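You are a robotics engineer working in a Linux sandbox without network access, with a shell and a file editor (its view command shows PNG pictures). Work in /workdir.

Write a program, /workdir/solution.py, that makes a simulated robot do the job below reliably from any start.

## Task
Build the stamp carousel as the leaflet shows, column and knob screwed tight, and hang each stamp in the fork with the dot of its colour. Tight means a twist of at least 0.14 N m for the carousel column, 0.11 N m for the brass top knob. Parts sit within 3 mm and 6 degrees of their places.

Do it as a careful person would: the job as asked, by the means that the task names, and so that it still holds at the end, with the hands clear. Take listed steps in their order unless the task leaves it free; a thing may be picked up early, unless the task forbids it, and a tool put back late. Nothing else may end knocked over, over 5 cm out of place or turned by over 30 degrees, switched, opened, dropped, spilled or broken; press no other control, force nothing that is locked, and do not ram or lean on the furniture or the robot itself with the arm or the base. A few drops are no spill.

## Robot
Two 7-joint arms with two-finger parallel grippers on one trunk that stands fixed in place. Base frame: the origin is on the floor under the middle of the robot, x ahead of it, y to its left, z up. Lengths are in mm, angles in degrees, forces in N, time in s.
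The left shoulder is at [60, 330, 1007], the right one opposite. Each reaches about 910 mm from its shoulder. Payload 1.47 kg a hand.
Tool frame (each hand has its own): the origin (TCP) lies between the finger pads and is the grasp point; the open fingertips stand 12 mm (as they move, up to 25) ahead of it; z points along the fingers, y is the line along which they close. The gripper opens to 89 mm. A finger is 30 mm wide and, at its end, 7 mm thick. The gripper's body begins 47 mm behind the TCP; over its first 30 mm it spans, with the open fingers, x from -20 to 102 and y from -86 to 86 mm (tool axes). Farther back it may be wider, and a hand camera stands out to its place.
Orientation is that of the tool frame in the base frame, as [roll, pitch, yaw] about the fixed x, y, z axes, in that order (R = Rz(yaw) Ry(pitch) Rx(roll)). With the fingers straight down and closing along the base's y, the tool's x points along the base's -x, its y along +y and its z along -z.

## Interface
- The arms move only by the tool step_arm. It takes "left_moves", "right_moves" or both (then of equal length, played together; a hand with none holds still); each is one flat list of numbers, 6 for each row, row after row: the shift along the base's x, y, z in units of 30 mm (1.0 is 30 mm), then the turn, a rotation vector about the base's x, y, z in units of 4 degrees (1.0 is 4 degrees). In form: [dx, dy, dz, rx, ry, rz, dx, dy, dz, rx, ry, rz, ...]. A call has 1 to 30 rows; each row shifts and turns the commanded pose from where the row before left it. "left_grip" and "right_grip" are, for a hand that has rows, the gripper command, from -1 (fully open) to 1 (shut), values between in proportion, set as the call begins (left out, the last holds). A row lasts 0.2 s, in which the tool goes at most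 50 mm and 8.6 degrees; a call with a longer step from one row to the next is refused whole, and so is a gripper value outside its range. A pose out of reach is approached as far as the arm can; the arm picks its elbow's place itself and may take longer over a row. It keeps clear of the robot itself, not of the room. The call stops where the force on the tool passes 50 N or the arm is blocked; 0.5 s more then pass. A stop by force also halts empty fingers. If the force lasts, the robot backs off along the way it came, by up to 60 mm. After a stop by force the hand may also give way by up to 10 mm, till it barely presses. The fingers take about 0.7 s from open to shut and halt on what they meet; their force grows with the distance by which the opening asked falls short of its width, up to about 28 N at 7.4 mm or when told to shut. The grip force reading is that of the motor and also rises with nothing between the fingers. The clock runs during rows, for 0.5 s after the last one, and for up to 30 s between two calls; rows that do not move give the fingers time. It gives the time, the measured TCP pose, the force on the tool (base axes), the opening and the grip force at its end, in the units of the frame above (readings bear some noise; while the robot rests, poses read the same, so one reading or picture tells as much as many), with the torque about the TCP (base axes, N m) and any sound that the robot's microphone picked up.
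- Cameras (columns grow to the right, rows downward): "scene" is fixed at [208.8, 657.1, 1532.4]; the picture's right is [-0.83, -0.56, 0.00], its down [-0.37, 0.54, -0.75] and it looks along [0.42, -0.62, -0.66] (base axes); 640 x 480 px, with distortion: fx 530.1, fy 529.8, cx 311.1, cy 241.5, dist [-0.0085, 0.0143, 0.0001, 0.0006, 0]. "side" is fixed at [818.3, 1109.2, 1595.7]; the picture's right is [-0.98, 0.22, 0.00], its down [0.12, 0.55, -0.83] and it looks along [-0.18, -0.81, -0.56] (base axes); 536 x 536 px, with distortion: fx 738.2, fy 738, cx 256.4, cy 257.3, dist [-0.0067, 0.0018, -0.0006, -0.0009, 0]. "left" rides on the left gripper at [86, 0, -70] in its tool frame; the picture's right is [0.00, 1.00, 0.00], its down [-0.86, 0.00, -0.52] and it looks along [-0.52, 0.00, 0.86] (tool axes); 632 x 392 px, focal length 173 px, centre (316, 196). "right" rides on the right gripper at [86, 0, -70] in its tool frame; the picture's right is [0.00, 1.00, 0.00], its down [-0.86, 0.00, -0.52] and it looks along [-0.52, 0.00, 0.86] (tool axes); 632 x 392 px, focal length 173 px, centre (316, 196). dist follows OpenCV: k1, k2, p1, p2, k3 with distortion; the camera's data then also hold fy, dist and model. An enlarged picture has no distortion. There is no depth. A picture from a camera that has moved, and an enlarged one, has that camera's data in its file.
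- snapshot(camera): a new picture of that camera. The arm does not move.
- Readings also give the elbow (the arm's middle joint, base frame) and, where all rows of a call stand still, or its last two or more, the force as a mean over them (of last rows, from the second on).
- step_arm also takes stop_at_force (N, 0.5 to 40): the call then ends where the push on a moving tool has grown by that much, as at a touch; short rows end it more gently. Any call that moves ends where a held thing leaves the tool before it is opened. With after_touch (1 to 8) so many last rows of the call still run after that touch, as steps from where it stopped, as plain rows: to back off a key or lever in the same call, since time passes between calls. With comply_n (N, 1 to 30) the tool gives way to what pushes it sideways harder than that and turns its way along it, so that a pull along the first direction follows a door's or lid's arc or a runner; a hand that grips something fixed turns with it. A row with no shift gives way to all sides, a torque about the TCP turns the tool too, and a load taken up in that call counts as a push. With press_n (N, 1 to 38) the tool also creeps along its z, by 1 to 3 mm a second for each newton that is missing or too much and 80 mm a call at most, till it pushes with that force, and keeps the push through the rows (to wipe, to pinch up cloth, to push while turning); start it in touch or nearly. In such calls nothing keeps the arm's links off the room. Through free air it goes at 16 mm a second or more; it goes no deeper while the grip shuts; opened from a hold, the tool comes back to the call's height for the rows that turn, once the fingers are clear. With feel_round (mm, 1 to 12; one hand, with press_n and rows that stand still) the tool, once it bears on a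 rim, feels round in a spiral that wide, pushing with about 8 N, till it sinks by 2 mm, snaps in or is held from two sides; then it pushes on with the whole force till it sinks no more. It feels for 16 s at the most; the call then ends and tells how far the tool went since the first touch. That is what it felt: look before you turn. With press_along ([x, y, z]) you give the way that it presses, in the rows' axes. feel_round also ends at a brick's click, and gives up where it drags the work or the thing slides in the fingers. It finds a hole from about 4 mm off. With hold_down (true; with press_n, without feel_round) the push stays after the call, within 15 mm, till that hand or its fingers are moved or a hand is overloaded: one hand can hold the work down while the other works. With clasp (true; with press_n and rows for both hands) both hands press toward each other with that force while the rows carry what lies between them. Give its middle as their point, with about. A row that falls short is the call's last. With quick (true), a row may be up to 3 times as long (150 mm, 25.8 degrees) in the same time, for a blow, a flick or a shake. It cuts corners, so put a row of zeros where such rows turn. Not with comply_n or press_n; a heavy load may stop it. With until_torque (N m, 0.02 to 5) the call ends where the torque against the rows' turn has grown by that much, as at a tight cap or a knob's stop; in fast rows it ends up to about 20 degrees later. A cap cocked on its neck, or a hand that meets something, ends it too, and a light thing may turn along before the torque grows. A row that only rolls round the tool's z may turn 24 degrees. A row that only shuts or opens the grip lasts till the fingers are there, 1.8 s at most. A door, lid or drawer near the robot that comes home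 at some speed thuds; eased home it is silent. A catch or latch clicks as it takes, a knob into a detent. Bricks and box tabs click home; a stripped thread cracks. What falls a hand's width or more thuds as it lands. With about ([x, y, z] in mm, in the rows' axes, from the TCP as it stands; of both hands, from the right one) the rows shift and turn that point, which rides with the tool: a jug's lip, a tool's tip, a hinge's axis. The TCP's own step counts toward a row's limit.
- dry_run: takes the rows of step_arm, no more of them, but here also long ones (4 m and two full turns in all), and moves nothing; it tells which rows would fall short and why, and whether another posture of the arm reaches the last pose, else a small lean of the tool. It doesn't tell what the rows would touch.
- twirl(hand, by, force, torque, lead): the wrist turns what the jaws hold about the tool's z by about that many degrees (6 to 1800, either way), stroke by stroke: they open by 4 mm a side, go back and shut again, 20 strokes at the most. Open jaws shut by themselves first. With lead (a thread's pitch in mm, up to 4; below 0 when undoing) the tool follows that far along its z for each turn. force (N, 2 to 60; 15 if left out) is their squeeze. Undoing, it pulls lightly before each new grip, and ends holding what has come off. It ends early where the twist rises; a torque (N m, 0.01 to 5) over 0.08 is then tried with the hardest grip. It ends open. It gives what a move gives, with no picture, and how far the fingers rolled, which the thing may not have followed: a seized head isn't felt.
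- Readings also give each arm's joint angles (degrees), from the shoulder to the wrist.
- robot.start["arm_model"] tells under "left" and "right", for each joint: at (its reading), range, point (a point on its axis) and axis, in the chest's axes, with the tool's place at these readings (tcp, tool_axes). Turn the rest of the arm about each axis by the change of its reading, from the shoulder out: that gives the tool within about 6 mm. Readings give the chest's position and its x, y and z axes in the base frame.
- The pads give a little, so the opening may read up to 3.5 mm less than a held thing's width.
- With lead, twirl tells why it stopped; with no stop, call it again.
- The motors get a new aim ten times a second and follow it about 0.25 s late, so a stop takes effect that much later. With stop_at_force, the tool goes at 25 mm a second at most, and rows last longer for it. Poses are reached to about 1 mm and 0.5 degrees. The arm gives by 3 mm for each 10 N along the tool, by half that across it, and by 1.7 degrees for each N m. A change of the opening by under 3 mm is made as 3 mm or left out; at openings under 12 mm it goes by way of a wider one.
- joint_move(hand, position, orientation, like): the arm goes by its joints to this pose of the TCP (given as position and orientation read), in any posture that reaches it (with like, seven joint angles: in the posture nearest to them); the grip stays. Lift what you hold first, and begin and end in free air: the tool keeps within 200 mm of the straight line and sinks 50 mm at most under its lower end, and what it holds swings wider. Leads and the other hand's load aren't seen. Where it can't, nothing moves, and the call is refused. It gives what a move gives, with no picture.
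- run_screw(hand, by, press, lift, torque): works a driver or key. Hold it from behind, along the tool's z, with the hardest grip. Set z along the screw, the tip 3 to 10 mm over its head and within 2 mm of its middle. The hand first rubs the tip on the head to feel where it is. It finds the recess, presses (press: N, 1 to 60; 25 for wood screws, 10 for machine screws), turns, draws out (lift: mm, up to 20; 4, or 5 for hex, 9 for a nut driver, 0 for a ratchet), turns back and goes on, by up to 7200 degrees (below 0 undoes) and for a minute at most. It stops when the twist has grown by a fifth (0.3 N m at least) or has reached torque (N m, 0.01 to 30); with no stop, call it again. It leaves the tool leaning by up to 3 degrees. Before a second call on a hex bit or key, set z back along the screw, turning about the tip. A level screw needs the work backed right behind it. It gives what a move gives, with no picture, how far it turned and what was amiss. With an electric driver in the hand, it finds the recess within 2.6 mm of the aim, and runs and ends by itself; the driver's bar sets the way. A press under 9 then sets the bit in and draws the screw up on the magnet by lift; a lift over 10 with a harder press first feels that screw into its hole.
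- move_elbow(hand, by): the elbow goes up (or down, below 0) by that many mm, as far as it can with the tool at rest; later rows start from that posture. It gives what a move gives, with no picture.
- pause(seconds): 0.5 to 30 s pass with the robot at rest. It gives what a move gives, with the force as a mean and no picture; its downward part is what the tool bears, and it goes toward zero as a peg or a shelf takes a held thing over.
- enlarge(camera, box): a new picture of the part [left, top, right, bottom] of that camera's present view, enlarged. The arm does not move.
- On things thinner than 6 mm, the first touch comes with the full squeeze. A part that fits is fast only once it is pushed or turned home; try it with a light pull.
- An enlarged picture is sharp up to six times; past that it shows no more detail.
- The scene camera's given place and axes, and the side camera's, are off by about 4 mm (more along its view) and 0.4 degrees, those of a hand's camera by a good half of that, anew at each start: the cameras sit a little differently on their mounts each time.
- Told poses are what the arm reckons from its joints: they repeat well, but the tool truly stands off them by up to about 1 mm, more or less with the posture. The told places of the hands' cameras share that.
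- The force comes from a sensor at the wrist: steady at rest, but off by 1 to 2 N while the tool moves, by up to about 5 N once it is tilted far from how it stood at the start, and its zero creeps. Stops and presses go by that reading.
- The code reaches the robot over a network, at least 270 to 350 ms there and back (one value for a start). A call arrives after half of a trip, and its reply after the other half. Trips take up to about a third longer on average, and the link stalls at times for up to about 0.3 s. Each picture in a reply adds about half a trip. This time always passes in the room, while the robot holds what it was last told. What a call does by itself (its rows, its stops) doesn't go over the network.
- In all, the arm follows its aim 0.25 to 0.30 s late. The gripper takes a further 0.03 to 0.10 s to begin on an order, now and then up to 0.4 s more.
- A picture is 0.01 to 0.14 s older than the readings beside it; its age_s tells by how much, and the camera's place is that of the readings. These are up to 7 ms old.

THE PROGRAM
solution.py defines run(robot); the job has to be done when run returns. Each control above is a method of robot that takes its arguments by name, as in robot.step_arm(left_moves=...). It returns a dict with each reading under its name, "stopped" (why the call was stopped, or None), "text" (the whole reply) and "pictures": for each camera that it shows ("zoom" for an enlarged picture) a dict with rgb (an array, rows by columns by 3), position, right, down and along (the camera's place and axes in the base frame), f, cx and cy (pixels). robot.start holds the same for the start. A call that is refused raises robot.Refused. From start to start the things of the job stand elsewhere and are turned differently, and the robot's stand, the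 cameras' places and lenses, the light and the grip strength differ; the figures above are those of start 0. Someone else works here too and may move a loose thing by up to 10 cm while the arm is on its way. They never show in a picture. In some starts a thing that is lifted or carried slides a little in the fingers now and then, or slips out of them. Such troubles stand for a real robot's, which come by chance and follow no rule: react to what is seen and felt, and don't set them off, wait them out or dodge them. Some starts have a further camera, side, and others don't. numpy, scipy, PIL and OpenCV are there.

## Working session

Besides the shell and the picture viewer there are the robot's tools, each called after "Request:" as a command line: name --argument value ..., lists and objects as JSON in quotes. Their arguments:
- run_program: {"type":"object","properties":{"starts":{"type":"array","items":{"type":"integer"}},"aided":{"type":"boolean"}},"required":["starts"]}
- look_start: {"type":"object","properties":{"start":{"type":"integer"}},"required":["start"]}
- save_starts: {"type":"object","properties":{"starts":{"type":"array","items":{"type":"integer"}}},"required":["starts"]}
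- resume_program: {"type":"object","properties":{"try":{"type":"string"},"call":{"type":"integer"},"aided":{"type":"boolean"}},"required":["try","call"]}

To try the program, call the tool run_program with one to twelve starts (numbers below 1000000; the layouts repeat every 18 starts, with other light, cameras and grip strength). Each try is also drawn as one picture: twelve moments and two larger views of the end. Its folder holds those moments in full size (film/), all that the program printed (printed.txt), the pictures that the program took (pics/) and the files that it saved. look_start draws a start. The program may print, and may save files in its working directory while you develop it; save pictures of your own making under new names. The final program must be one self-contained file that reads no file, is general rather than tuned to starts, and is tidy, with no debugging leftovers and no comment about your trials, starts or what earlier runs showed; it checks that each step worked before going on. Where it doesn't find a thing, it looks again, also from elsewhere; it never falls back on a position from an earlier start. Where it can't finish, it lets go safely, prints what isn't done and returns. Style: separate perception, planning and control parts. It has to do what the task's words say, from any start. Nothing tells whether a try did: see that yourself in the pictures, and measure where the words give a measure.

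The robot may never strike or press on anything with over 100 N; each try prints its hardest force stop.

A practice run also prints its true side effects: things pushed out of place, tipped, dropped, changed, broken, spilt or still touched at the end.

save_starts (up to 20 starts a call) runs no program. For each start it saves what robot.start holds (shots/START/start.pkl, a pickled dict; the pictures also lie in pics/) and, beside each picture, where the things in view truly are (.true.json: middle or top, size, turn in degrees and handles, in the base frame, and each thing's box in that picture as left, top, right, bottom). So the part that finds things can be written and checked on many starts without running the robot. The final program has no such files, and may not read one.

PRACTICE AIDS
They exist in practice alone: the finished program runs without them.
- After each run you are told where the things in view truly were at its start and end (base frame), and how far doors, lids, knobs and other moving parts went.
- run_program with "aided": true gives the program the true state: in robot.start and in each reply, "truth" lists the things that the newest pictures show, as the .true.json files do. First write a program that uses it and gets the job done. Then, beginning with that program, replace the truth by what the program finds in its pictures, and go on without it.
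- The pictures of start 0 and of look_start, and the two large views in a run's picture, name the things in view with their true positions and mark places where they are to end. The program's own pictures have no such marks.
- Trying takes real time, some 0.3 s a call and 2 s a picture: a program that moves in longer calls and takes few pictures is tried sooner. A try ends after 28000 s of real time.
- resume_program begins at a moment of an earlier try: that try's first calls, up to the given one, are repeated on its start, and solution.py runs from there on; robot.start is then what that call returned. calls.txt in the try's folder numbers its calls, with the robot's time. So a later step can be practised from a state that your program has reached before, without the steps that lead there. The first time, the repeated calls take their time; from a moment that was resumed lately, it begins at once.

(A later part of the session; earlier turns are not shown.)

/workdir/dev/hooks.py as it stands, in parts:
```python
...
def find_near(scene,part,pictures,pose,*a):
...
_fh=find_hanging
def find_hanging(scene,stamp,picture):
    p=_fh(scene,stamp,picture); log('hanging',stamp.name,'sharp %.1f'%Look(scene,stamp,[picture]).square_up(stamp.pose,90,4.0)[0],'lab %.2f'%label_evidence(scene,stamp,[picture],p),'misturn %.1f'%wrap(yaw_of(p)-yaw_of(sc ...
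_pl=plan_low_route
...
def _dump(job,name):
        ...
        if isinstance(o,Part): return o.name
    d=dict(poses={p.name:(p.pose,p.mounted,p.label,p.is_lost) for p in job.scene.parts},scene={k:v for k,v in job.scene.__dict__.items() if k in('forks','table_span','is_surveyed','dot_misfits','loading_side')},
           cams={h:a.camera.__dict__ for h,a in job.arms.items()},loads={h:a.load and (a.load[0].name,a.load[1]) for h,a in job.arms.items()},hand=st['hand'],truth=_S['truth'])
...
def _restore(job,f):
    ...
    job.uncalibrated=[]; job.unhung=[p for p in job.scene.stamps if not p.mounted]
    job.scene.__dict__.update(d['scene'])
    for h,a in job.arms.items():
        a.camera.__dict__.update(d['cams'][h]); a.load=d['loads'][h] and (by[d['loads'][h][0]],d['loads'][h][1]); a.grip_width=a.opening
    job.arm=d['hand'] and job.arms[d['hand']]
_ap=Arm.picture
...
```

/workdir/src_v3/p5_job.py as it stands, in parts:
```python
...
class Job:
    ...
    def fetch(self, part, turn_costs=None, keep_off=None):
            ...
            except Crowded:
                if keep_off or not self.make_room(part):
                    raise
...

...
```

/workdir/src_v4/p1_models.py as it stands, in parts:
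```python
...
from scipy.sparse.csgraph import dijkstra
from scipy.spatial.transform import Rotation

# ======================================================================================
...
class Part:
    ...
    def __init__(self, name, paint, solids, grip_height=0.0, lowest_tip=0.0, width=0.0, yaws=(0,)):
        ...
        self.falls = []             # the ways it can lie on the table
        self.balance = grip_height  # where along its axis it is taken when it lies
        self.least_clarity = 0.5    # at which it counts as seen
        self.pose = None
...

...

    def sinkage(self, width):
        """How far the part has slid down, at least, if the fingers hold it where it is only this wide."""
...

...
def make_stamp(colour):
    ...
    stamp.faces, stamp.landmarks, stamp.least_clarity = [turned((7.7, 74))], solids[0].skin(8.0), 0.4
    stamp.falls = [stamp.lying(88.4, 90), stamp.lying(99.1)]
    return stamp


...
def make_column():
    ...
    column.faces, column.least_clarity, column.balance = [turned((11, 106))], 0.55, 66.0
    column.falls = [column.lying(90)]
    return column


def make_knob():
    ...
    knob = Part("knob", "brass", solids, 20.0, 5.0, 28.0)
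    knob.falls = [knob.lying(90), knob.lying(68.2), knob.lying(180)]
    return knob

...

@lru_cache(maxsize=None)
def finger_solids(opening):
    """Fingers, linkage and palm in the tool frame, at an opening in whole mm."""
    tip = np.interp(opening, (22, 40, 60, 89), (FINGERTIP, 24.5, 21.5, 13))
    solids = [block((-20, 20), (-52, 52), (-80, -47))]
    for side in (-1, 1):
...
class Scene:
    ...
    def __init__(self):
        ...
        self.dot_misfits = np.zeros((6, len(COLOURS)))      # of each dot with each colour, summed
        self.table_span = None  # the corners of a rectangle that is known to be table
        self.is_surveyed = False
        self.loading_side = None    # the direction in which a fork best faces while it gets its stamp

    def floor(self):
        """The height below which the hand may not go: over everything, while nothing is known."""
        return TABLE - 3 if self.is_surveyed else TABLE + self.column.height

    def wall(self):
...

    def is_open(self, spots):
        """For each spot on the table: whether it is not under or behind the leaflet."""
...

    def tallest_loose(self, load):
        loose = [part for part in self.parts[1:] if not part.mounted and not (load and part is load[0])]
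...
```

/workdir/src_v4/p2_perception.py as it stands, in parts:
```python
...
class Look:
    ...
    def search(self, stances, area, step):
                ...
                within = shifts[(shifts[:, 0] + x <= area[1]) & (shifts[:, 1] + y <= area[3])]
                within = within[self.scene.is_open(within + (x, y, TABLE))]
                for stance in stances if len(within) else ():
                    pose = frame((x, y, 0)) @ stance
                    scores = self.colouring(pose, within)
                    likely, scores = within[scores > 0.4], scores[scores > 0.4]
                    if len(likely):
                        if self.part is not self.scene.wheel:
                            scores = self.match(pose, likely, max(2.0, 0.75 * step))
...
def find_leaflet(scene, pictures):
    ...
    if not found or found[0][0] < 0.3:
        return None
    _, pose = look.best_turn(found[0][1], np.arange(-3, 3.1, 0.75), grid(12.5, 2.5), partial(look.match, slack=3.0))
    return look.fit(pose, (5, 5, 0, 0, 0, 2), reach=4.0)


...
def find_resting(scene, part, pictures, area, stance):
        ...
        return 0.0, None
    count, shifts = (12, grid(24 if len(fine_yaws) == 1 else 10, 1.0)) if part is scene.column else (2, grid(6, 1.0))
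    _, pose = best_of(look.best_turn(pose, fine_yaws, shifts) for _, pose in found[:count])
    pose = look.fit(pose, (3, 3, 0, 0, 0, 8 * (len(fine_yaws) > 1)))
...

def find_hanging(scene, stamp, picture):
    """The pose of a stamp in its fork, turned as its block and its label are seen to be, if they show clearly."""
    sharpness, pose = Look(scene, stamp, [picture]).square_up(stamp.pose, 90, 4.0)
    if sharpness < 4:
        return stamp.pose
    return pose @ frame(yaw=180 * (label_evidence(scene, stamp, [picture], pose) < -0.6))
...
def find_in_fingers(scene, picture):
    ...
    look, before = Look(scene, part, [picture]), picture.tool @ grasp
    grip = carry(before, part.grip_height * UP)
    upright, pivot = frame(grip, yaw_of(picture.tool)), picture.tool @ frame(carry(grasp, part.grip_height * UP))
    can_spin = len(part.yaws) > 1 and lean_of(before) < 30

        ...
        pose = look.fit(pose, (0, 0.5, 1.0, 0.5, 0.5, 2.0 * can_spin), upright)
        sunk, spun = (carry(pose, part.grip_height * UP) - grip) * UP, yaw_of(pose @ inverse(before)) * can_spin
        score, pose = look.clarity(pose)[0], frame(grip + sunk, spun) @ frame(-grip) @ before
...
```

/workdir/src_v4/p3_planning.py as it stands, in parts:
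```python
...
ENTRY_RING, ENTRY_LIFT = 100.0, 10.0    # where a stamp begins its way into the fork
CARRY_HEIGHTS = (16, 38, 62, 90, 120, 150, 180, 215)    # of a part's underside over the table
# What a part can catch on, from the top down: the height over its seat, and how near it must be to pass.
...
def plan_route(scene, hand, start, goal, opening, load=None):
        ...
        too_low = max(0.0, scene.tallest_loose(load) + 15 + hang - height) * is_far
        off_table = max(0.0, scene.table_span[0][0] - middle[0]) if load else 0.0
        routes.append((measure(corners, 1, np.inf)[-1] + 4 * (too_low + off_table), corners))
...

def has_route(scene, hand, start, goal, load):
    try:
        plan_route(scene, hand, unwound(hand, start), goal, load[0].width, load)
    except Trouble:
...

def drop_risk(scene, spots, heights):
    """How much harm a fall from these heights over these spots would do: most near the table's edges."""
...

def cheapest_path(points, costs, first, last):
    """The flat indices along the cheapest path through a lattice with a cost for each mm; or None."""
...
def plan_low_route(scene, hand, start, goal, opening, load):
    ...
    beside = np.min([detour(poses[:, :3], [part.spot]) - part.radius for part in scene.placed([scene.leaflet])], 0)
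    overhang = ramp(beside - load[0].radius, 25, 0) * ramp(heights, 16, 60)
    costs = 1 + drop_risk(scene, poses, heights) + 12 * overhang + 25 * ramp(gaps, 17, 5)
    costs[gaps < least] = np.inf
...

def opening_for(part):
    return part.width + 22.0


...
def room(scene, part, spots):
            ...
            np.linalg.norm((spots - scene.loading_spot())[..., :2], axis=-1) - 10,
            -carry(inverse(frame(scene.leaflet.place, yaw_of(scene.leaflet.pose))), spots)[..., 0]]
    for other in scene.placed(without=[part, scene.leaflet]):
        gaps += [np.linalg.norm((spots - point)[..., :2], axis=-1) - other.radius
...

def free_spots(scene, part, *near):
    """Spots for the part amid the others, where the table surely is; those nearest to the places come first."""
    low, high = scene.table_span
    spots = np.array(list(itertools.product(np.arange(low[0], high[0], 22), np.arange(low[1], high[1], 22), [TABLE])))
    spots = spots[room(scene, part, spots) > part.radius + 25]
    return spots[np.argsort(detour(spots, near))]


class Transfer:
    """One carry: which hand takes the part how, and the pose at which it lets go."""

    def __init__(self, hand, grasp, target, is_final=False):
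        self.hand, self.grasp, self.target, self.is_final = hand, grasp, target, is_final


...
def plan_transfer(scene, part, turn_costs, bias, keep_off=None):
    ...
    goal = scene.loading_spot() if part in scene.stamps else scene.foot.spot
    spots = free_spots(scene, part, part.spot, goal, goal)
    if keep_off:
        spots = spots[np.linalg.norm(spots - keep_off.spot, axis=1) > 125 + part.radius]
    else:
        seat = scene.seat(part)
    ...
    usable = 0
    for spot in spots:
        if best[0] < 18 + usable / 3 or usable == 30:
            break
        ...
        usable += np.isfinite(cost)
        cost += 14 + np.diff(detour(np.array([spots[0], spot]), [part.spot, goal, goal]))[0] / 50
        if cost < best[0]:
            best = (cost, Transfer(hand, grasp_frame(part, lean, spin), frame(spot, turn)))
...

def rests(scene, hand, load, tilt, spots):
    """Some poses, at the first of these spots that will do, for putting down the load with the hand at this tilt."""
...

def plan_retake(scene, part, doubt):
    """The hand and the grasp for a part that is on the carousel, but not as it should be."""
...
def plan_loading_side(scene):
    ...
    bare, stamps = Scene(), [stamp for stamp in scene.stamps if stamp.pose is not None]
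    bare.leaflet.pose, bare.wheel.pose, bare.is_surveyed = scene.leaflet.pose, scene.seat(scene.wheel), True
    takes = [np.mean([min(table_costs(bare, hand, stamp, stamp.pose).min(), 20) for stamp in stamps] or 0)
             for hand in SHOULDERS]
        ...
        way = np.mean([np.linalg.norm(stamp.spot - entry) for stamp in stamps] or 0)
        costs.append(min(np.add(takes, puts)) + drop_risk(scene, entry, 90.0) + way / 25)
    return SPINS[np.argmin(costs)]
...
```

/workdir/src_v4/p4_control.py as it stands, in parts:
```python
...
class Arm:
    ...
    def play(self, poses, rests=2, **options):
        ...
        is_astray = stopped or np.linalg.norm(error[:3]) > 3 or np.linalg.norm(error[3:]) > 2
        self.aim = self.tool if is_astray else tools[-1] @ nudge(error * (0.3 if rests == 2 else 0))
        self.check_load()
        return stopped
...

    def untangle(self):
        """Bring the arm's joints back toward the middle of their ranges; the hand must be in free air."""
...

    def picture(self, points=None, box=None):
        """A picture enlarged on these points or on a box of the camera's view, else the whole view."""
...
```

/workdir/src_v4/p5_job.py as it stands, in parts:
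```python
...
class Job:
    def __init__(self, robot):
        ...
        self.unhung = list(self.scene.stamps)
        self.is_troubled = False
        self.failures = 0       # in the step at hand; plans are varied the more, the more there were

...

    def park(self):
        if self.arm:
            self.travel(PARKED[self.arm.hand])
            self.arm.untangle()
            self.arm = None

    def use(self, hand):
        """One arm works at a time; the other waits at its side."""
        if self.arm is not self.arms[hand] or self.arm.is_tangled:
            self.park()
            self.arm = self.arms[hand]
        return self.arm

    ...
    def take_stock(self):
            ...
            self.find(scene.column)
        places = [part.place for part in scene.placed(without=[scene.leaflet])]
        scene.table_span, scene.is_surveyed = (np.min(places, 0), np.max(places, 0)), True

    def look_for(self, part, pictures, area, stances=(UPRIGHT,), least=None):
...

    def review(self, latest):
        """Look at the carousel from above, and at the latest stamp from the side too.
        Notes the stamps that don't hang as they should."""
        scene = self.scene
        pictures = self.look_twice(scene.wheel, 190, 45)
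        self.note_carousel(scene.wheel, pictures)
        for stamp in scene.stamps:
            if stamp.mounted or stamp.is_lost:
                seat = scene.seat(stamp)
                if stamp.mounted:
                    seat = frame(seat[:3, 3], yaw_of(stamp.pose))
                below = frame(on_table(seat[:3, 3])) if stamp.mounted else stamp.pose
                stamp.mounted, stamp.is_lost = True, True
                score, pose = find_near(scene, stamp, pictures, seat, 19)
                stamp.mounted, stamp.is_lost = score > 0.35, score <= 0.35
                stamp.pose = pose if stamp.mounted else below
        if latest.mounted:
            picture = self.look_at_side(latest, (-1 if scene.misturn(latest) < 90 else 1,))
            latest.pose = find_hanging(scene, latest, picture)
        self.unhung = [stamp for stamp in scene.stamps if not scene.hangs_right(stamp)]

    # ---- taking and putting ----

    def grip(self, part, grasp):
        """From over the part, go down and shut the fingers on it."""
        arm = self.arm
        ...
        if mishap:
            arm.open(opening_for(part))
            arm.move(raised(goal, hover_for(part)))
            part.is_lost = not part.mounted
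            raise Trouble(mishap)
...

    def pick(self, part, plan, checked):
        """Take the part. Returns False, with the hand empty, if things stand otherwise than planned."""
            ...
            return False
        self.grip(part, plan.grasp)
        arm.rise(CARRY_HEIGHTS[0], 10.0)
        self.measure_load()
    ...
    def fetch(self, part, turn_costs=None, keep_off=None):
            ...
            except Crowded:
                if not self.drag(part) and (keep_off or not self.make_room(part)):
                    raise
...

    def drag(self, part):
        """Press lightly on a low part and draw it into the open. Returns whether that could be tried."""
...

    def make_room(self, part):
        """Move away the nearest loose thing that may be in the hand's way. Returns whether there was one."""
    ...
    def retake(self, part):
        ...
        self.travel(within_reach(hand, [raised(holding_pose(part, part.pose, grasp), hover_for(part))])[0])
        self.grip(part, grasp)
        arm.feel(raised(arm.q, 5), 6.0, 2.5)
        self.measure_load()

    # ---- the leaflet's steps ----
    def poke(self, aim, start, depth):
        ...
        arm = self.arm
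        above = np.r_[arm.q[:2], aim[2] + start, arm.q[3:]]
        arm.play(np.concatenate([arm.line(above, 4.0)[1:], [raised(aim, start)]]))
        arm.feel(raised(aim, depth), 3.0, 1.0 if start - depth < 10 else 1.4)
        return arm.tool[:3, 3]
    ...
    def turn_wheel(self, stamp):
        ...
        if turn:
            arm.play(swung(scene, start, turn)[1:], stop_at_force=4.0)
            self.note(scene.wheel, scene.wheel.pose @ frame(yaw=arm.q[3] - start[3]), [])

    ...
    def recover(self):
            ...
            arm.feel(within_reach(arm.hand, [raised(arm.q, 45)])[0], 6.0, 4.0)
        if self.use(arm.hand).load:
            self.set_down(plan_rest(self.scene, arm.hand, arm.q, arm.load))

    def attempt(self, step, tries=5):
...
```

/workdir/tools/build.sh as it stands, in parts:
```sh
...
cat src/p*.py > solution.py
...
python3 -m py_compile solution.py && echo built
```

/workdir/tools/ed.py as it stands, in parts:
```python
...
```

```bash
cd /workdir; cat > /tmp/e1.py <<'E'
exec(open('tools/ed.py').read())
edit(P1,[
("from scipy.spatial.transform import Rotation\n","from scipy.spatial import ConvexHull\nfrom scipy.spatial.transform import Rotation\n"),
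("        self.balance = grip_height  # where along its axis it is taken when it lies\n",
 "        self.balance = grip_height  # where along its axis it is best taken when it lies\n"
 "        self.other_holds = []       # (place on its axis, turn of the hand from across to lengthwise)\n"),
("    def sinkage(self, width):",
'''    def breadth(self, height, direction):
        """How wide the part is at this place on its axis, measured in a direction of the room."""
        along = direction @ self.pose[:3, :3]
        points = np.concatenate([self.corners, self.skin])
        return self.height if abs(along[2]) > 0.7 else np.ptp(points[np.abs(points[:, 2] - height) < 7] @ along)

    def sinkage(self, width):'''),
("    stamp.falls = [stamp.lying(88.4, 90), stamp.lying(99.1)]\n",
 "    stamp.falls, stamp.other_holds = [stamp.lying(88.4, 90), stamp.lying(99.1)], [(10.0, 0), (37.0, 90)]\n"),
("    column.falls = [column.lying(90)]\n","    column.falls, column.other_holds = [column.lying(90)], [(25.0, 0), (95.0, 0)]\n"),
("    knob.falls = [knob.lying(90), knob.lying(68.2), knob.lying(180)]\n",
 "    knob.falls, knob.other_holds = [knob.lying(90), knob.lying(68.2), knob.lying(180)], [(13.3, 90)]\n"),
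('''@lru_cache(maxsize=None)
def finger_solids(opening):
    """Fingers, linkage and palm in the tool frame, at an opening in whole mm."""
    tip = np.interp(opening, (22, 40, 60, 89), (FINGERTIP, 24.5, 21.5, 13))
''','''def fingertip(opening):
    return np.interp(opening, (22, 40, 60, 89), (FINGERTIP, 24.5, 21.5, 13))


@lru_cache(maxsize=None)
def finger_solids(opening):
    """Fingers, linkage and palm in the tool frame, at an opening in whole mm."""
    tip = fingertip(opening)
'''),
("        self.table_span = None  # the corners of a rectangle that is known to be table\n        self.is_surveyed = False\n",
 "        self.table_rim = None   # the lines round an area that is known to be table\n"),
("        return TABLE - 3 if self.is_surveyed else TABLE + self.column.height\n",
'''        return TABLE + self.column.height if self.table_rim is None else TABLE - 3

    def note_table(self):
        """The table reaches at least as far as the things that stand on it."""
        bases = [carry(part.pose, part.solids[0].corners) for part in self.placed()]
        self.table_rim = ConvexHull(np.concatenate(bases)[:, :2]).equations

    def inland(self, spots):
        """How far within the known part of the table these spots lie."""
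        return -(spots[..., :2] @ self.table_rim[:, :2].T + self.table_rim[:, 2]).max(-1)
'''),
])
between(P1,"    def is_open(self, spots):","    def tallest_loose",'''    def off_leaflet(self, spots):
        """How far these spots on the table lie from the leaflet; below zero if under or behind it."""
        if self.leaflet.pose is None:
            return np.full(spots.shape[:-1], np.inf)
        local = carry(inverse(frame(self.leaflet.place, yaw_of(self.leaflet.pose))), spots)
        return np.maximum(-local[..., 0], np.abs(local[..., 1]) - 210)

''')
edit(P2,[
('''                within = within[self.scene.is_open(within + (x, y, TABLE))]
                for stance in stances if len(within) else ():
                    pose = frame((x, y, 0)) @ stance
                    scores = self.colouring(pose, within)
                    likely, scores = within[scores > 0.4], scores[scores > 0.4]
''','''                for stance in stances if len(within) else ():
                    pose = frame((x, y, 0)) @ stance
                    is_open = self.scene.off_leaflet(within[:, None] + carry(pose, self.part.spine)).min(1) > -4
                    scores = self.colouring(pose, within) * is_open
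                    likely, scores = within[scores > 0.4], scores[scores > 0.4]
'''),
('''    count, shifts = (12, grid(24 if len(fine_yaws) == 1 else 10, 1.0)) if part is scene.column else (2, grid(6, 1.0))
''','''    count, shifts = 2 if len(rough_yaws) < 10 else 4, grid(6, 1.0)
    if part is scene.column:
        count, shifts = 12, grid(24 if len(fine_yaws) == 1 else 10, 1.0)
'''),
('''    grip = carry(before, part.grip_height * UP)
    upright, pivot = frame(grip, yaw_of(picture.tool)), picture.tool @ frame(carry(grasp, part.grip_height * UP))
''','''    held = carry(inverse(grasp), (fingertip(picture.opening) - 9) * UP) * UP
    grip = carry(before, held)
    upright, pivot = frame(grip, yaw_of(picture.tool)), picture.tool @ frame(carry(grasp, held))
'''),
("(carry(pose, part.grip_height * UP) - grip) * UP","(carry(pose, held) - grip) * UP"),
('''def find_hanging(scene, stamp, picture):
    """The pose of a stamp in its fork, turned as its block and its label are seen to be, if they show clearly."""
    sharpness, pose = Look(scene, stamp, [picture]).square_up(stamp.pose, 90, 4.0)
    if sharpness < 4:
''','''def find_hanging(scene, stamp, picture, span):
    """The pose of a stamp in its fork, turned as its block and its label are seen to be, if they show clearly."""
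    sharpness, pose = Look(scene, stamp, [picture]).square_up(stamp.pose, span, 4.0)
    if sharpness < 10:
'''),
])
edit(P3,[
("CARRY_HEIGHTS = (16, 38, 62, 90, 120, 150, 180, 215)","CARRY_HEIGHTS = (23, 42, 64, 90, 120, 150, 180, 215)"),
("max(0.0, scene.table_span[0][0] - middle[0]) if load","max(0.0, -scene.inland(middle)) if load"),
("def has_route(scene, hand, start, goal, load):","def has_route(scene, hand, start, goal, width, load):"),
("goal, load[0].width, load)","goal, width, load)"),
("ramp(heights, 16, 60)\n    costs = 1 + drop_risk(scene, poses, heights) + 12 * overhang",
 "ramp(heights, CARRY_HEIGHTS[0], 64)\n    costs = 1 + heights / 15 + drop_risk(scene, load[0], poses[:, :3], heights) + 12 * overhang"),
("+ drop_risk(scene, entry, 90.0) + way / 25","+ drop_risk(scene, bare.stamps[0], entry, 90.0) + way / 25"),
("    bare.leaflet.pose, bare.wheel.pose, bare.is_surveyed = scene.leaflet.pose, scene.seat(scene.wheel), True\n",
 "    bare.leaflet.pose, bare.wheel.pose, bare.table_rim = scene.leaflet.pose, scene.seat(scene.wheel), scene.table_rim\n"),
('''def opening_for(part):
    return part.width + 22.0
''','''def opening_for(part, width=None):
    """How far the fingers open for a part that stands, or for one that lies and is this wide."""
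    return part.width + 22.0 if width is None else min(width + 16.0, 89.0)
'''),
('''            -carry(inverse(frame(scene.leaflet.place, yaw_of(scene.leaflet.pose))), spots)[..., 0]]
''','''            scene.off_leaflet(spots)]
'''),
('''    def __init__(self, hand, grasp, target, is_final=False):
        self.hand, self.grasp, self.target, self.is_final = hand, grasp, target, is_final
''','''    def __init__(self, hand, grasp, target, is_final=False, width=None):
        self.hand, self.grasp, self.target, self.is_final = hand, grasp, target, is_final
        self.width = width      # between the fingers, of a part that lies
'''),
('''    spots = free_spots(scene, part, part.spot, goal, goal)
    if keep_off:
        spots = spots[np.linalg.norm(spots - keep_off.spot, axis=1) > 125 + part.radius]
''','''    spots = free_spots(scene, part, part.spot, goal, goal)
    if keep_off:
        spots = [(cost, spot) for cost, spot in spots if np.linalg.norm(spot - keep_off.spot) > 125 + part.radius]
'''),
("    for spot in spots:\n        if best[0] < 18 + usable / 3 or usable == 30:","    for drawback, spot in spots:\n        if best[0] < 18 + drawback or usable == 30:"),
("        cost += 14 + np.diff(detour(np.array([spots[0], spot]), [part.spot, goal, goal]))[0] / 50\n","        cost += 14 + drawback\n"),
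])
between(P3,"def drop_risk(","def cheapest_path",'''def drop_risk(scene, part, spots, heights=0.0):
    """How badly the part may end up if it falls at these spots: off the table, or against the leaflet."""
    scatter = 10 + 0.3 * (heights + part.height / 2)
    return (40 * np.exp(-np.maximum(scene.inland(spots) + 25, 0) / scatter)
            + 12 * np.exp(-np.maximum(scene.off_leaflet(spots), 0) / scatter / 1.5))


''')
between(P3,"def free_spots(","class Transfer",'''def free_spots(scene, part, *near):
    """(drawback, spot) for the free spots on the table, the best first: safe, and near to these places."""
    spots = grid(620, 22) + (WORK_AREA[0], 0, TABLE)
    spots = spots[scene.inland(spots) > min(part.radius, 30)]
    spots = spots[room(scene, part, spots) > part.radius + 25]
    costs = detour(spots, near) / 50 + 0.7 * drop_risk(scene, part, spots)
    return [(costs[k] - costs.min(), spots[k]) for k in np.argsort(costs)]


''')
between(P3,"def rests(","def plan_retake",'''def rests(scene, hand, load, width, tilt, spots):
    """Poses, the best first, at which the hand at this tilt can put down its load on one of the first spots."""
    part, grasp = load
    tool = tool_frame((0, 0, 0, 0, tilt))
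    bottom = carry(tool @ grasp, part.corners)[:, 2].min()
    drop = max(0.0, bottom + 1 - carry(tool, hand_skin(int(width)))[:, 2].min())
    stance = frame((drop - bottom) * UP - carry(tool @ grasp, part.balance * UP) * (1, 1, 0)) @ tool @ grasp
    turns, found = np.array([frame(yaw=azimuth) @ stance for azimuth in SPINS]), []
    for drawback, spot in spots if drop < 6 else ():
        targets = frame(spot) @ turns
        poses, spines = np.array([tool_pose(target @ inverse(grasp)) for target in targets]), carry(targets, part.spine)
        costs = stage_costs(scene, hand, part, poses, [0 * UP, 60 * UP], 8.0, 10, min(width + 22, 89))
        costs += drawback + 0.5 * drop_risk(scene, part, spines).max(1)
        costs[(room(scene, part, spines).min(1) < part.radius + 15) | (scene.inland(spines).min(1) < 10)] = np.inf
        found += [(costs[k], targets[k]) for k in np.argsort(costs)[::3] if np.isfinite(costs[k])]
        if len(found) > 40:
            break
    return [target for _, target in sorted(found, key=lambda option: option[0])]


def plan_rest(scene, hand, q, width, load):
    """A pose on the table near the hand at which it can put down its load, upright if possible."""
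    can_stand = abs(load[1][1, 2]) < 0.2
    for tilt in [tool_pose(inverse(load[1]))[4]] * int(can_stand) + [q[4]]:
        for target in rests(scene, hand, load, width, tilt, free_spots(scene, load[0], q[:3], q[:3])):
            return target
    raise Trouble("there is no room to put down the " + load[0].name)


def lying_grasps(scene, part, height, turn):
    """(cost, hand, hand pose, width) for each way to take a fallen part at this place on its axis."""
    along = np.degrees(np.arctan2(part.pose[1, 2], part.pose[0, 2])) + turn
    width = part.width if part.is_upside_down else part.breadth(height, heading(along + 90))
    azimuths = SPINS[::2] if part.is_upside_down else (along, along + 180)
    options = np.array(list(itertools.product(azimuths, range(-45, 71, 5), (0, 4, 8), (4, 6, 9))), float)
    azimuth, tilt, aside, depth = options.T
    poses = np.c_[np.zeros((len(options), 3)), azimuth, tilt]
    held = np.c_[-np.sign(tilt) * aside, 0 * aside, fingertip(width) - depth]
    poses[:, :3] = carry(part.pose, height * UP) - np.einsum("nij,nj->ni", tool_frame(poses)[:, :3, :3], held)
    skin, found = carry(tool_frame(poses), hand_skin(int(width))), []
    for hand in SHOULDERS:
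        costs = stage_costs(scene, hand, part, poses, [0 * UP, hover_for(part) * UP], 0, 10, opening_for(part, width))
        costs += aside / 4 + 24 / depth
        costs[skin[..., 2].min(1) < TABLE + part.heights[0] + 1.5] = np.inf
        best = costs.reshape(-1, 9).argmin(1) + np.arange(0, len(costs), 9)
        found += [(costs[k], hand, poses[k], width) for k in best if np.isfinite(costs[k])]
    return found


def lying_transfers(scene, part, hand, q, width, tilt, spots):
    """The carries in which the hand takes a fallen part at this pose and puts it down at this tilt."""
    load = part, inverse(tool_frame(q)) @ part.pose
    for target in rests(scene, hand, load, width, tilt, spots):
        if has_route(scene, hand, raised(q, 40), raised(holding_pose(part, target, load[1]), 30), width, load):
            yield Transfer(hand, load[1], target, width=width)


def plan_tipping(scene, part, doubt):
    """A carry in which the hand tips a fallen part upright, or onto its side if it is upside down; or None."""
    options, spots = [], free_spots(scene, part, part.place, part.place)
    for cost, hand, q, width in lying_grasps(scene, part, part.balance, 0):
        way = np.sign(heading(q[3]) @ part.pose[:3, 2])
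        tilts = q[4] + np.array((-70, 70) if part.is_upside_down else [way * lean_of(part.pose)])
        options += [(cost + (tilt / 10) ** 2 + doubt(), hand, q, width, tilt) for tilt in tilts if -50 < tilt < 76]
    for _, *option in sorted(options, key=lambda option: option[0])[:8]:
        for plan in lying_transfers(scene, part, *option, spots):
            return plan
    return None


def plan_righting(scene, part, doubt):
    """The next carry of a fallen part: tipping it up, or else laying it where that can be done."""
    plan = plan_tipping(scene, part, doubt)
    if plan:
        return plan
    spots = [(drawback + 8 * ramp(room(scene, part, spot), 130, 50), spot)
             for drawback, spot in free_spots(scene, part, part.place)[::2]]
    spots.sort(key=lambda option: option[0])
    holds = [(part.balance, 0)] + ([] if part.is_upside_down else part.other_holds)
    options = [(cost + 6 * rank + doubt(), *option) for rank, hold in enumerate(holds)
               for cost, *option in lying_grasps(scene, part, *hold)]
    for _, hand, q, width in sorted(options, key=lambda option: option[0])[:5]:
        for plan in itertools.islice(lying_transfers(scene, part, hand, q, width, q[4], spots), 16):
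            fallen, part.pose = part.pose, plan.target
            onward, part.pose = plan_tipping(scene, part, doubt), fallen
            if onward:
                return plan
    raise Crowded("the fallen %s can't be stood up" % part.name)


''')
edit(P4,[
('''        self.aim = self.tool if is_astray else tools[-1] @ nudge(error * (0.3 if rests == 2 else 0))
''','''        share = 0.3 + 0.7 * ramp(np.linalg.norm(error[:3]), 0.6, 1.2) if rests == 2 else 0.0
        self.aim = self.tool if is_astray else tools[-1] @ nudge(error * share)
'''),
])
between(P4,"    def untangle(self):","    def picture(",'''    def untangle(self, q):
        """Go to this pose with the arm's joints near the middle of their ranges; the way must be free air."""
        joints = self.reading("joint angles")
        easy = joints * (0, 0, 0, 1, 0, 1, 0)
        easy[0] = bearing(self.hand, q)
        if np.abs(joints - easy)[[0, 2, 4]].max() > 40:
            angles = Rotation.from_matrix(tool_frame(q)[:3, :3]).as_euler("xyz", degrees=True)
            self.call("joint_move", hand=self.hand, position=[float(x) for x in q[:3]],
                      orientation=angles.tolist(), like=easy.tolist())
            self.aim = self.tool

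''')
between(P5,"    def park(self):","    def use(",'''    def park(self):
        arm = self.arm
        if arm:
            try:
                self.travel(PARKED[arm.hand])
            except Trouble:
                if not arm.is_tangled or arm.q[2] < 1080:
                    raise
            arm.untangle(PARKED[arm.hand])
            self.arm = None

''')
between(P5,"    def drag(self, part):","    def make_room","")
between(P5,"    def review(self, latest):","    # ---- taking",'''    def review(self, latest):
        """Look at the carousel from above and note the stamps that don't hang as they should. The latest
        is seen from the side too, and on a full wheel all are, since they may creep round while it turns."""
        scene = self.scene
        pictures = self.look_twice(scene.wheel, 190, 45)
        self.note_carousel(scene.wheel, pictures)
        for stamp in scene.stamps:
            if stamp.mounted or stamp.is_lost:
                seat = scene.seat(stamp)
                if stamp.mounted:
                    seat = frame(seat[:3, 3], yaw_of(stamp.pose))
                below = frame(on_table(seat[:3, 3])) if stamp.mounted else stamp.pose
                stamp.mounted, stamp.is_lost = True, True
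                score, pose = find_near(scene, stamp, pictures, seat, 19)
                stamp.mounted, stamp.is_lost = score > 0.35, score <= 0.35
                stamp.pose = frame(pose[:3, 3], yaw_of(seat)) if stamp.mounted else below
        due = {latest} | (self.shaken if all(stamp.mounted for stamp in scene.stamps) else set())
        for stamp in sorted(due, key=lambda stamp: (scene.forks[stamp.paint] - scene.forks[latest.paint]) % 360):
            if stamp.mounted:
                picture = self.look_at_side(stamp, (-1 if scene.misturn(stamp) < 90 else 1,))
                stamp.pose = find_hanging(scene, stamp, picture, 90 if stamp is latest else 15)
                self.shaken.discard(stamp)
        self.unhung = [stamp for stamp in scene.stamps if not scene.hangs_right(stamp)]

''')
between(P5,"    def grip(self, part, grasp):","    def pick(",'''    def grip(self, part, grasp, width):
        """From over the part, go down and shut the fingers on it where it is this wide."""
        arm, opening = self.arm, self.arm.opening
        goal, middle = holding_pose(part, part.pose, grasp), inverse(grasp)[:3, 3]
        arm.move(raised(goal, hover_for(part) - 20))
        is_touched = arm.feel(goal, 4.0, 4.0)
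        if is_touched and arm.q[2] > goal[2] + 5:
            mishap = "the fingers met something on the way to the " + part.name
        else:
            arm.play([raised(arm.q, 1.5) if is_touched else goal])
            grasp = inverse(arm.tool) @ part.pose
            arm.set_fingers(0)
            mishap = abs(arm.opening - width) > 3.5 and "the grip on the %s failed" % part.name
        if mishap:
            arm.open(opening)
            arm.move(raised(goal, hover_for(part)))
            part.is_lost = not part.mounted
            raise Trouble(mishap)
        arm.load, arm.grip_width = (part, frame((0, -carry(grasp, middle)[1], 0)) @ grasp), arm.opening
        part.pose, part.mounted = None, False

''')
edit(P5,[
("        self.is_troubled = False\n        self.failures = 0 ","        self.shaken = set()     # the stamps not seen from the side since the wheel was last turned\n        self.is_troubled = False\n        self.failures = 0 "),
('''        places = [part.place for part in scene.placed(without=[scene.leaflet])]
        scene.table_span, scene.is_surveyed = (np.min(places, 0), np.max(places, 0)), True
''','''        scene.note_table()
'''),
("        arm.open(opening_for(part))\n        self.travel(raised(holding_pose(part, planned,","        arm.open(opening_for(part, plan.width))\n        self.travel(raised(holding_pose(part, planned,"),
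("        self.grip(part, plan.grasp)\n","        self.grip(part, plan.grasp, plan.width or part.width)\n"),
('''        arm.open(opening_for(part))
        lowest = carry(arm.tool, hand_skin(int(opening_for(part))))[:, 2].min()
''','''        arm.open(min(arm.opening + 22, 89))
        lowest = carry(arm.tool, hand_skin(int(arm.opening)))[:, 2].min()
'''),
("                if not self.drag(part) and (keep_off or not self.make_room(part)):","                if keep_off or not self.make_room(part):"),
('''                    return None
        raise Trouble("the %s could not be taken" % part.name)''','''                    return None
            else:
                self.failures += 0.5
        raise Trouble("the %s could not be taken" % part.name)'''),
('''        self.grip(part, grasp)
        arm.feel(raised(arm.q, 5), 6.0, 2.5)
        self.measure_load()
''','''        self.grip(part, grasp, part.width)
        arm.feel(raised(arm.q, 5), 6.0, 2.5)
'''),
('''        above = np.r_[arm.q[:2], aim[2] + start, arm.q[3:]]
        arm.play(np.concatenate([arm.line(above, 4.0)[1:], [raised(aim, start)]]))
''','''        arm.play(arm.line(np.r_[arm.q[:2], aim[2] + start, arm.q[3:]], 4.0)[1:])
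        arm.play([raised(aim, start)])
'''),
("            arm.play(swung(scene, start, turn)[1:], stop_at_force=4.0)\n","            self.shaken = set(scene.stamps)\n            arm.play(swung(scene, start, turn)[1:], stop_at_force=4.0)\n"),
('''        if self.use(arm.hand).load:
            self.set_down(plan_rest(self.scene, arm.hand, arm.q, arm.load))
''','''        if arm.load:
            if self.failures > 2:
                self.use(arm.hand)
            self.set_down(plan_rest(self.scene, arm.hand, arm.q, arm.opening, arm.load))
'''),
])
edit('dev/hooks.py',[
("def find_hanging(scene,stamp,picture):\n    p=_fh(scene,stamp,picture);","def find_hanging(scene,stamp,picture,span):\n    p=_fh(scene,stamp,picture,span);"),
("square_up(stamp.pose,90,4.0)","square_up(stamp.pose,span,4.0)"),
("('forks','table_span','is_surveyed','dot_misfits','loading_side')","('forks','table_rim','dot_misfits','loading_side')"),
("    job.scene.__dict__.update(d['scene'])\n","""    job.scene.__dict__.update(d['scene'])
    if 'table_rim' not in d['scene']:
        e=pickle.load(open(f[:-6]+'02.pkl','rb')); job.scene.table_rim=ConvexHull(np.concatenate([carry(a,by[n].solids[0].corners) for n,(a,*_) in e['poses'].items() if a is not None])[:,:2]).equations
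"""),
])
E
python3 /tmp/e1.py && tools/build.sh dev; cat dev/t4.py | head -20; grep -n "is_surveyed\|table_span" src/* dev/off.py dev/t4.py dev/t25.py dev/t27.py dev/rp.py | cut -c1-140
```

```text
built
exec(open('dev/off.py').read())
import json
LEAF={}
for d in glob.glob('runs/010_*'): LEAF[int(d[-2:])%18]=pickle.load(open(d+'/T.pkl','rb'))
def scene_for(i,rng):
    T={}
    for f in glob.glob(f'shots/{i}/pics/*.true.json'):
        j=json.load(open(f)); 
        for t in (j if isinstance(j,list) else j.get('things',j.get('truth'))): T[t['name']]=t
    T.update(LEAF.get(i,{})); S=Scene()
    for p in S.parts[1:]: t=T[tname(p)]; p.pose=frame([*t['centre'][:2],800],t['yaw']); p.label=1
    tl=T.get(tname(S.leaflet))
    if tl: S.leaflet.pose=frame(np.array(tl['centre'])-96.5*heading(tl['yaw']+90)-[0,0,129],tl['yaw']+90,30)
    else: S.leaflet.pose=frame([max([p.place[0]+p.radius+15 for p in S.parts[1:] if abs(p.place[1]-S.foot.place[1])<210]),S.foot.place[1],804],0,30)
    S.forks=dict(zip(COLOURS,rng.permutation(6)*60.)); pl=[p.place for p in S.parts[1:]]; S.table_span=(np.min(pl,0),np.max(pl,0)); S.is_surveyed=True
    return S
LAST=[]
if __name__=='__main__':
  for i in map(int,sys.argv[1:]):
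    rng=np.random.default_rng(i); S=scene_for(i,rng); t0=time.time(); out='%d:'%i; Q={h:np.array(PARKED[h],float) for h in PARKED}; cur=[None]; worst=[99]
dev/off.py:25:    S.is_surveyed=True
dev/t4.py:15:    S.forks=dict(zip(COLOURS,rng.permutation(6)*60.)); pl=[p.place for p in S.parts[1:]]; S.table_span=(np.min(pl,0),np.max(pl,
dev/t25.py:9:    cv2.line(im,PX(carry(S.leaflet.pose,(0,-210,0))),PX(carry(S.leaflet.pose,(0,210,0))),(0,0,0),2); cv2.rectangle(im,PX(S.tabl
```

```bash
cd /workdir && ls && ls src dev tools && wc -l src/* && cat tools/build.sh
```

```text
__pycache__
dev
pics
runs
shots
solution.py
src
src_v1
src_v2
src_v3
src_v4
start0
tools
view
dev:
base0.py
c1.py
cal.pkl
cal12.pkl
col1.py
d1.py
d2.py
e1.py
e2.py
e3.py
e4.py
eng0.py
hooks.py
lab.pkl
m1.py
off.py
pokes.py
ref.pkl
rp.py
t1.py
t10.py
t11.py
t12.py
t13.py
t14.py
t15.py
t16.py
t17.py
t18.py
t19.py
t2.py
t20.py
t21.py
t22.py
t23.py
t24.py
t25.py
t26.py
t27.py
t28.py
t29.py
t3.py
t4.py
t5.py
t6.py
t7.py
t8.py
t9.py

src:
p1_models.py
p2_perception.py
p3_planning.py
p4_control.py
p5_job.py

tools:
build.sh
ed.py
lay.py
lg.sh
v.py
   392 src/p1_models.py
   514 src/p2_perception.py
   587 src/p3_planning.py
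   167 src/p4_control.py
   628 src/p5_job.py
  2288 total
#!/bin/bash
# build.sh final | dev [STOP] [RESUME tuple]
cd /workdir
cat src/p*.py > solution.py
if [ "$1" = dev ]; then printf '\n_STOP=%s\n_RESUME=%s\n_FAULT=%s\n' "${2:-None}" "${3:-None}" "${4:-None}" >> solution.py; cat dev/hooks.py >> solution.py; fi
python3 -m py_compile solution.py && echo built
```

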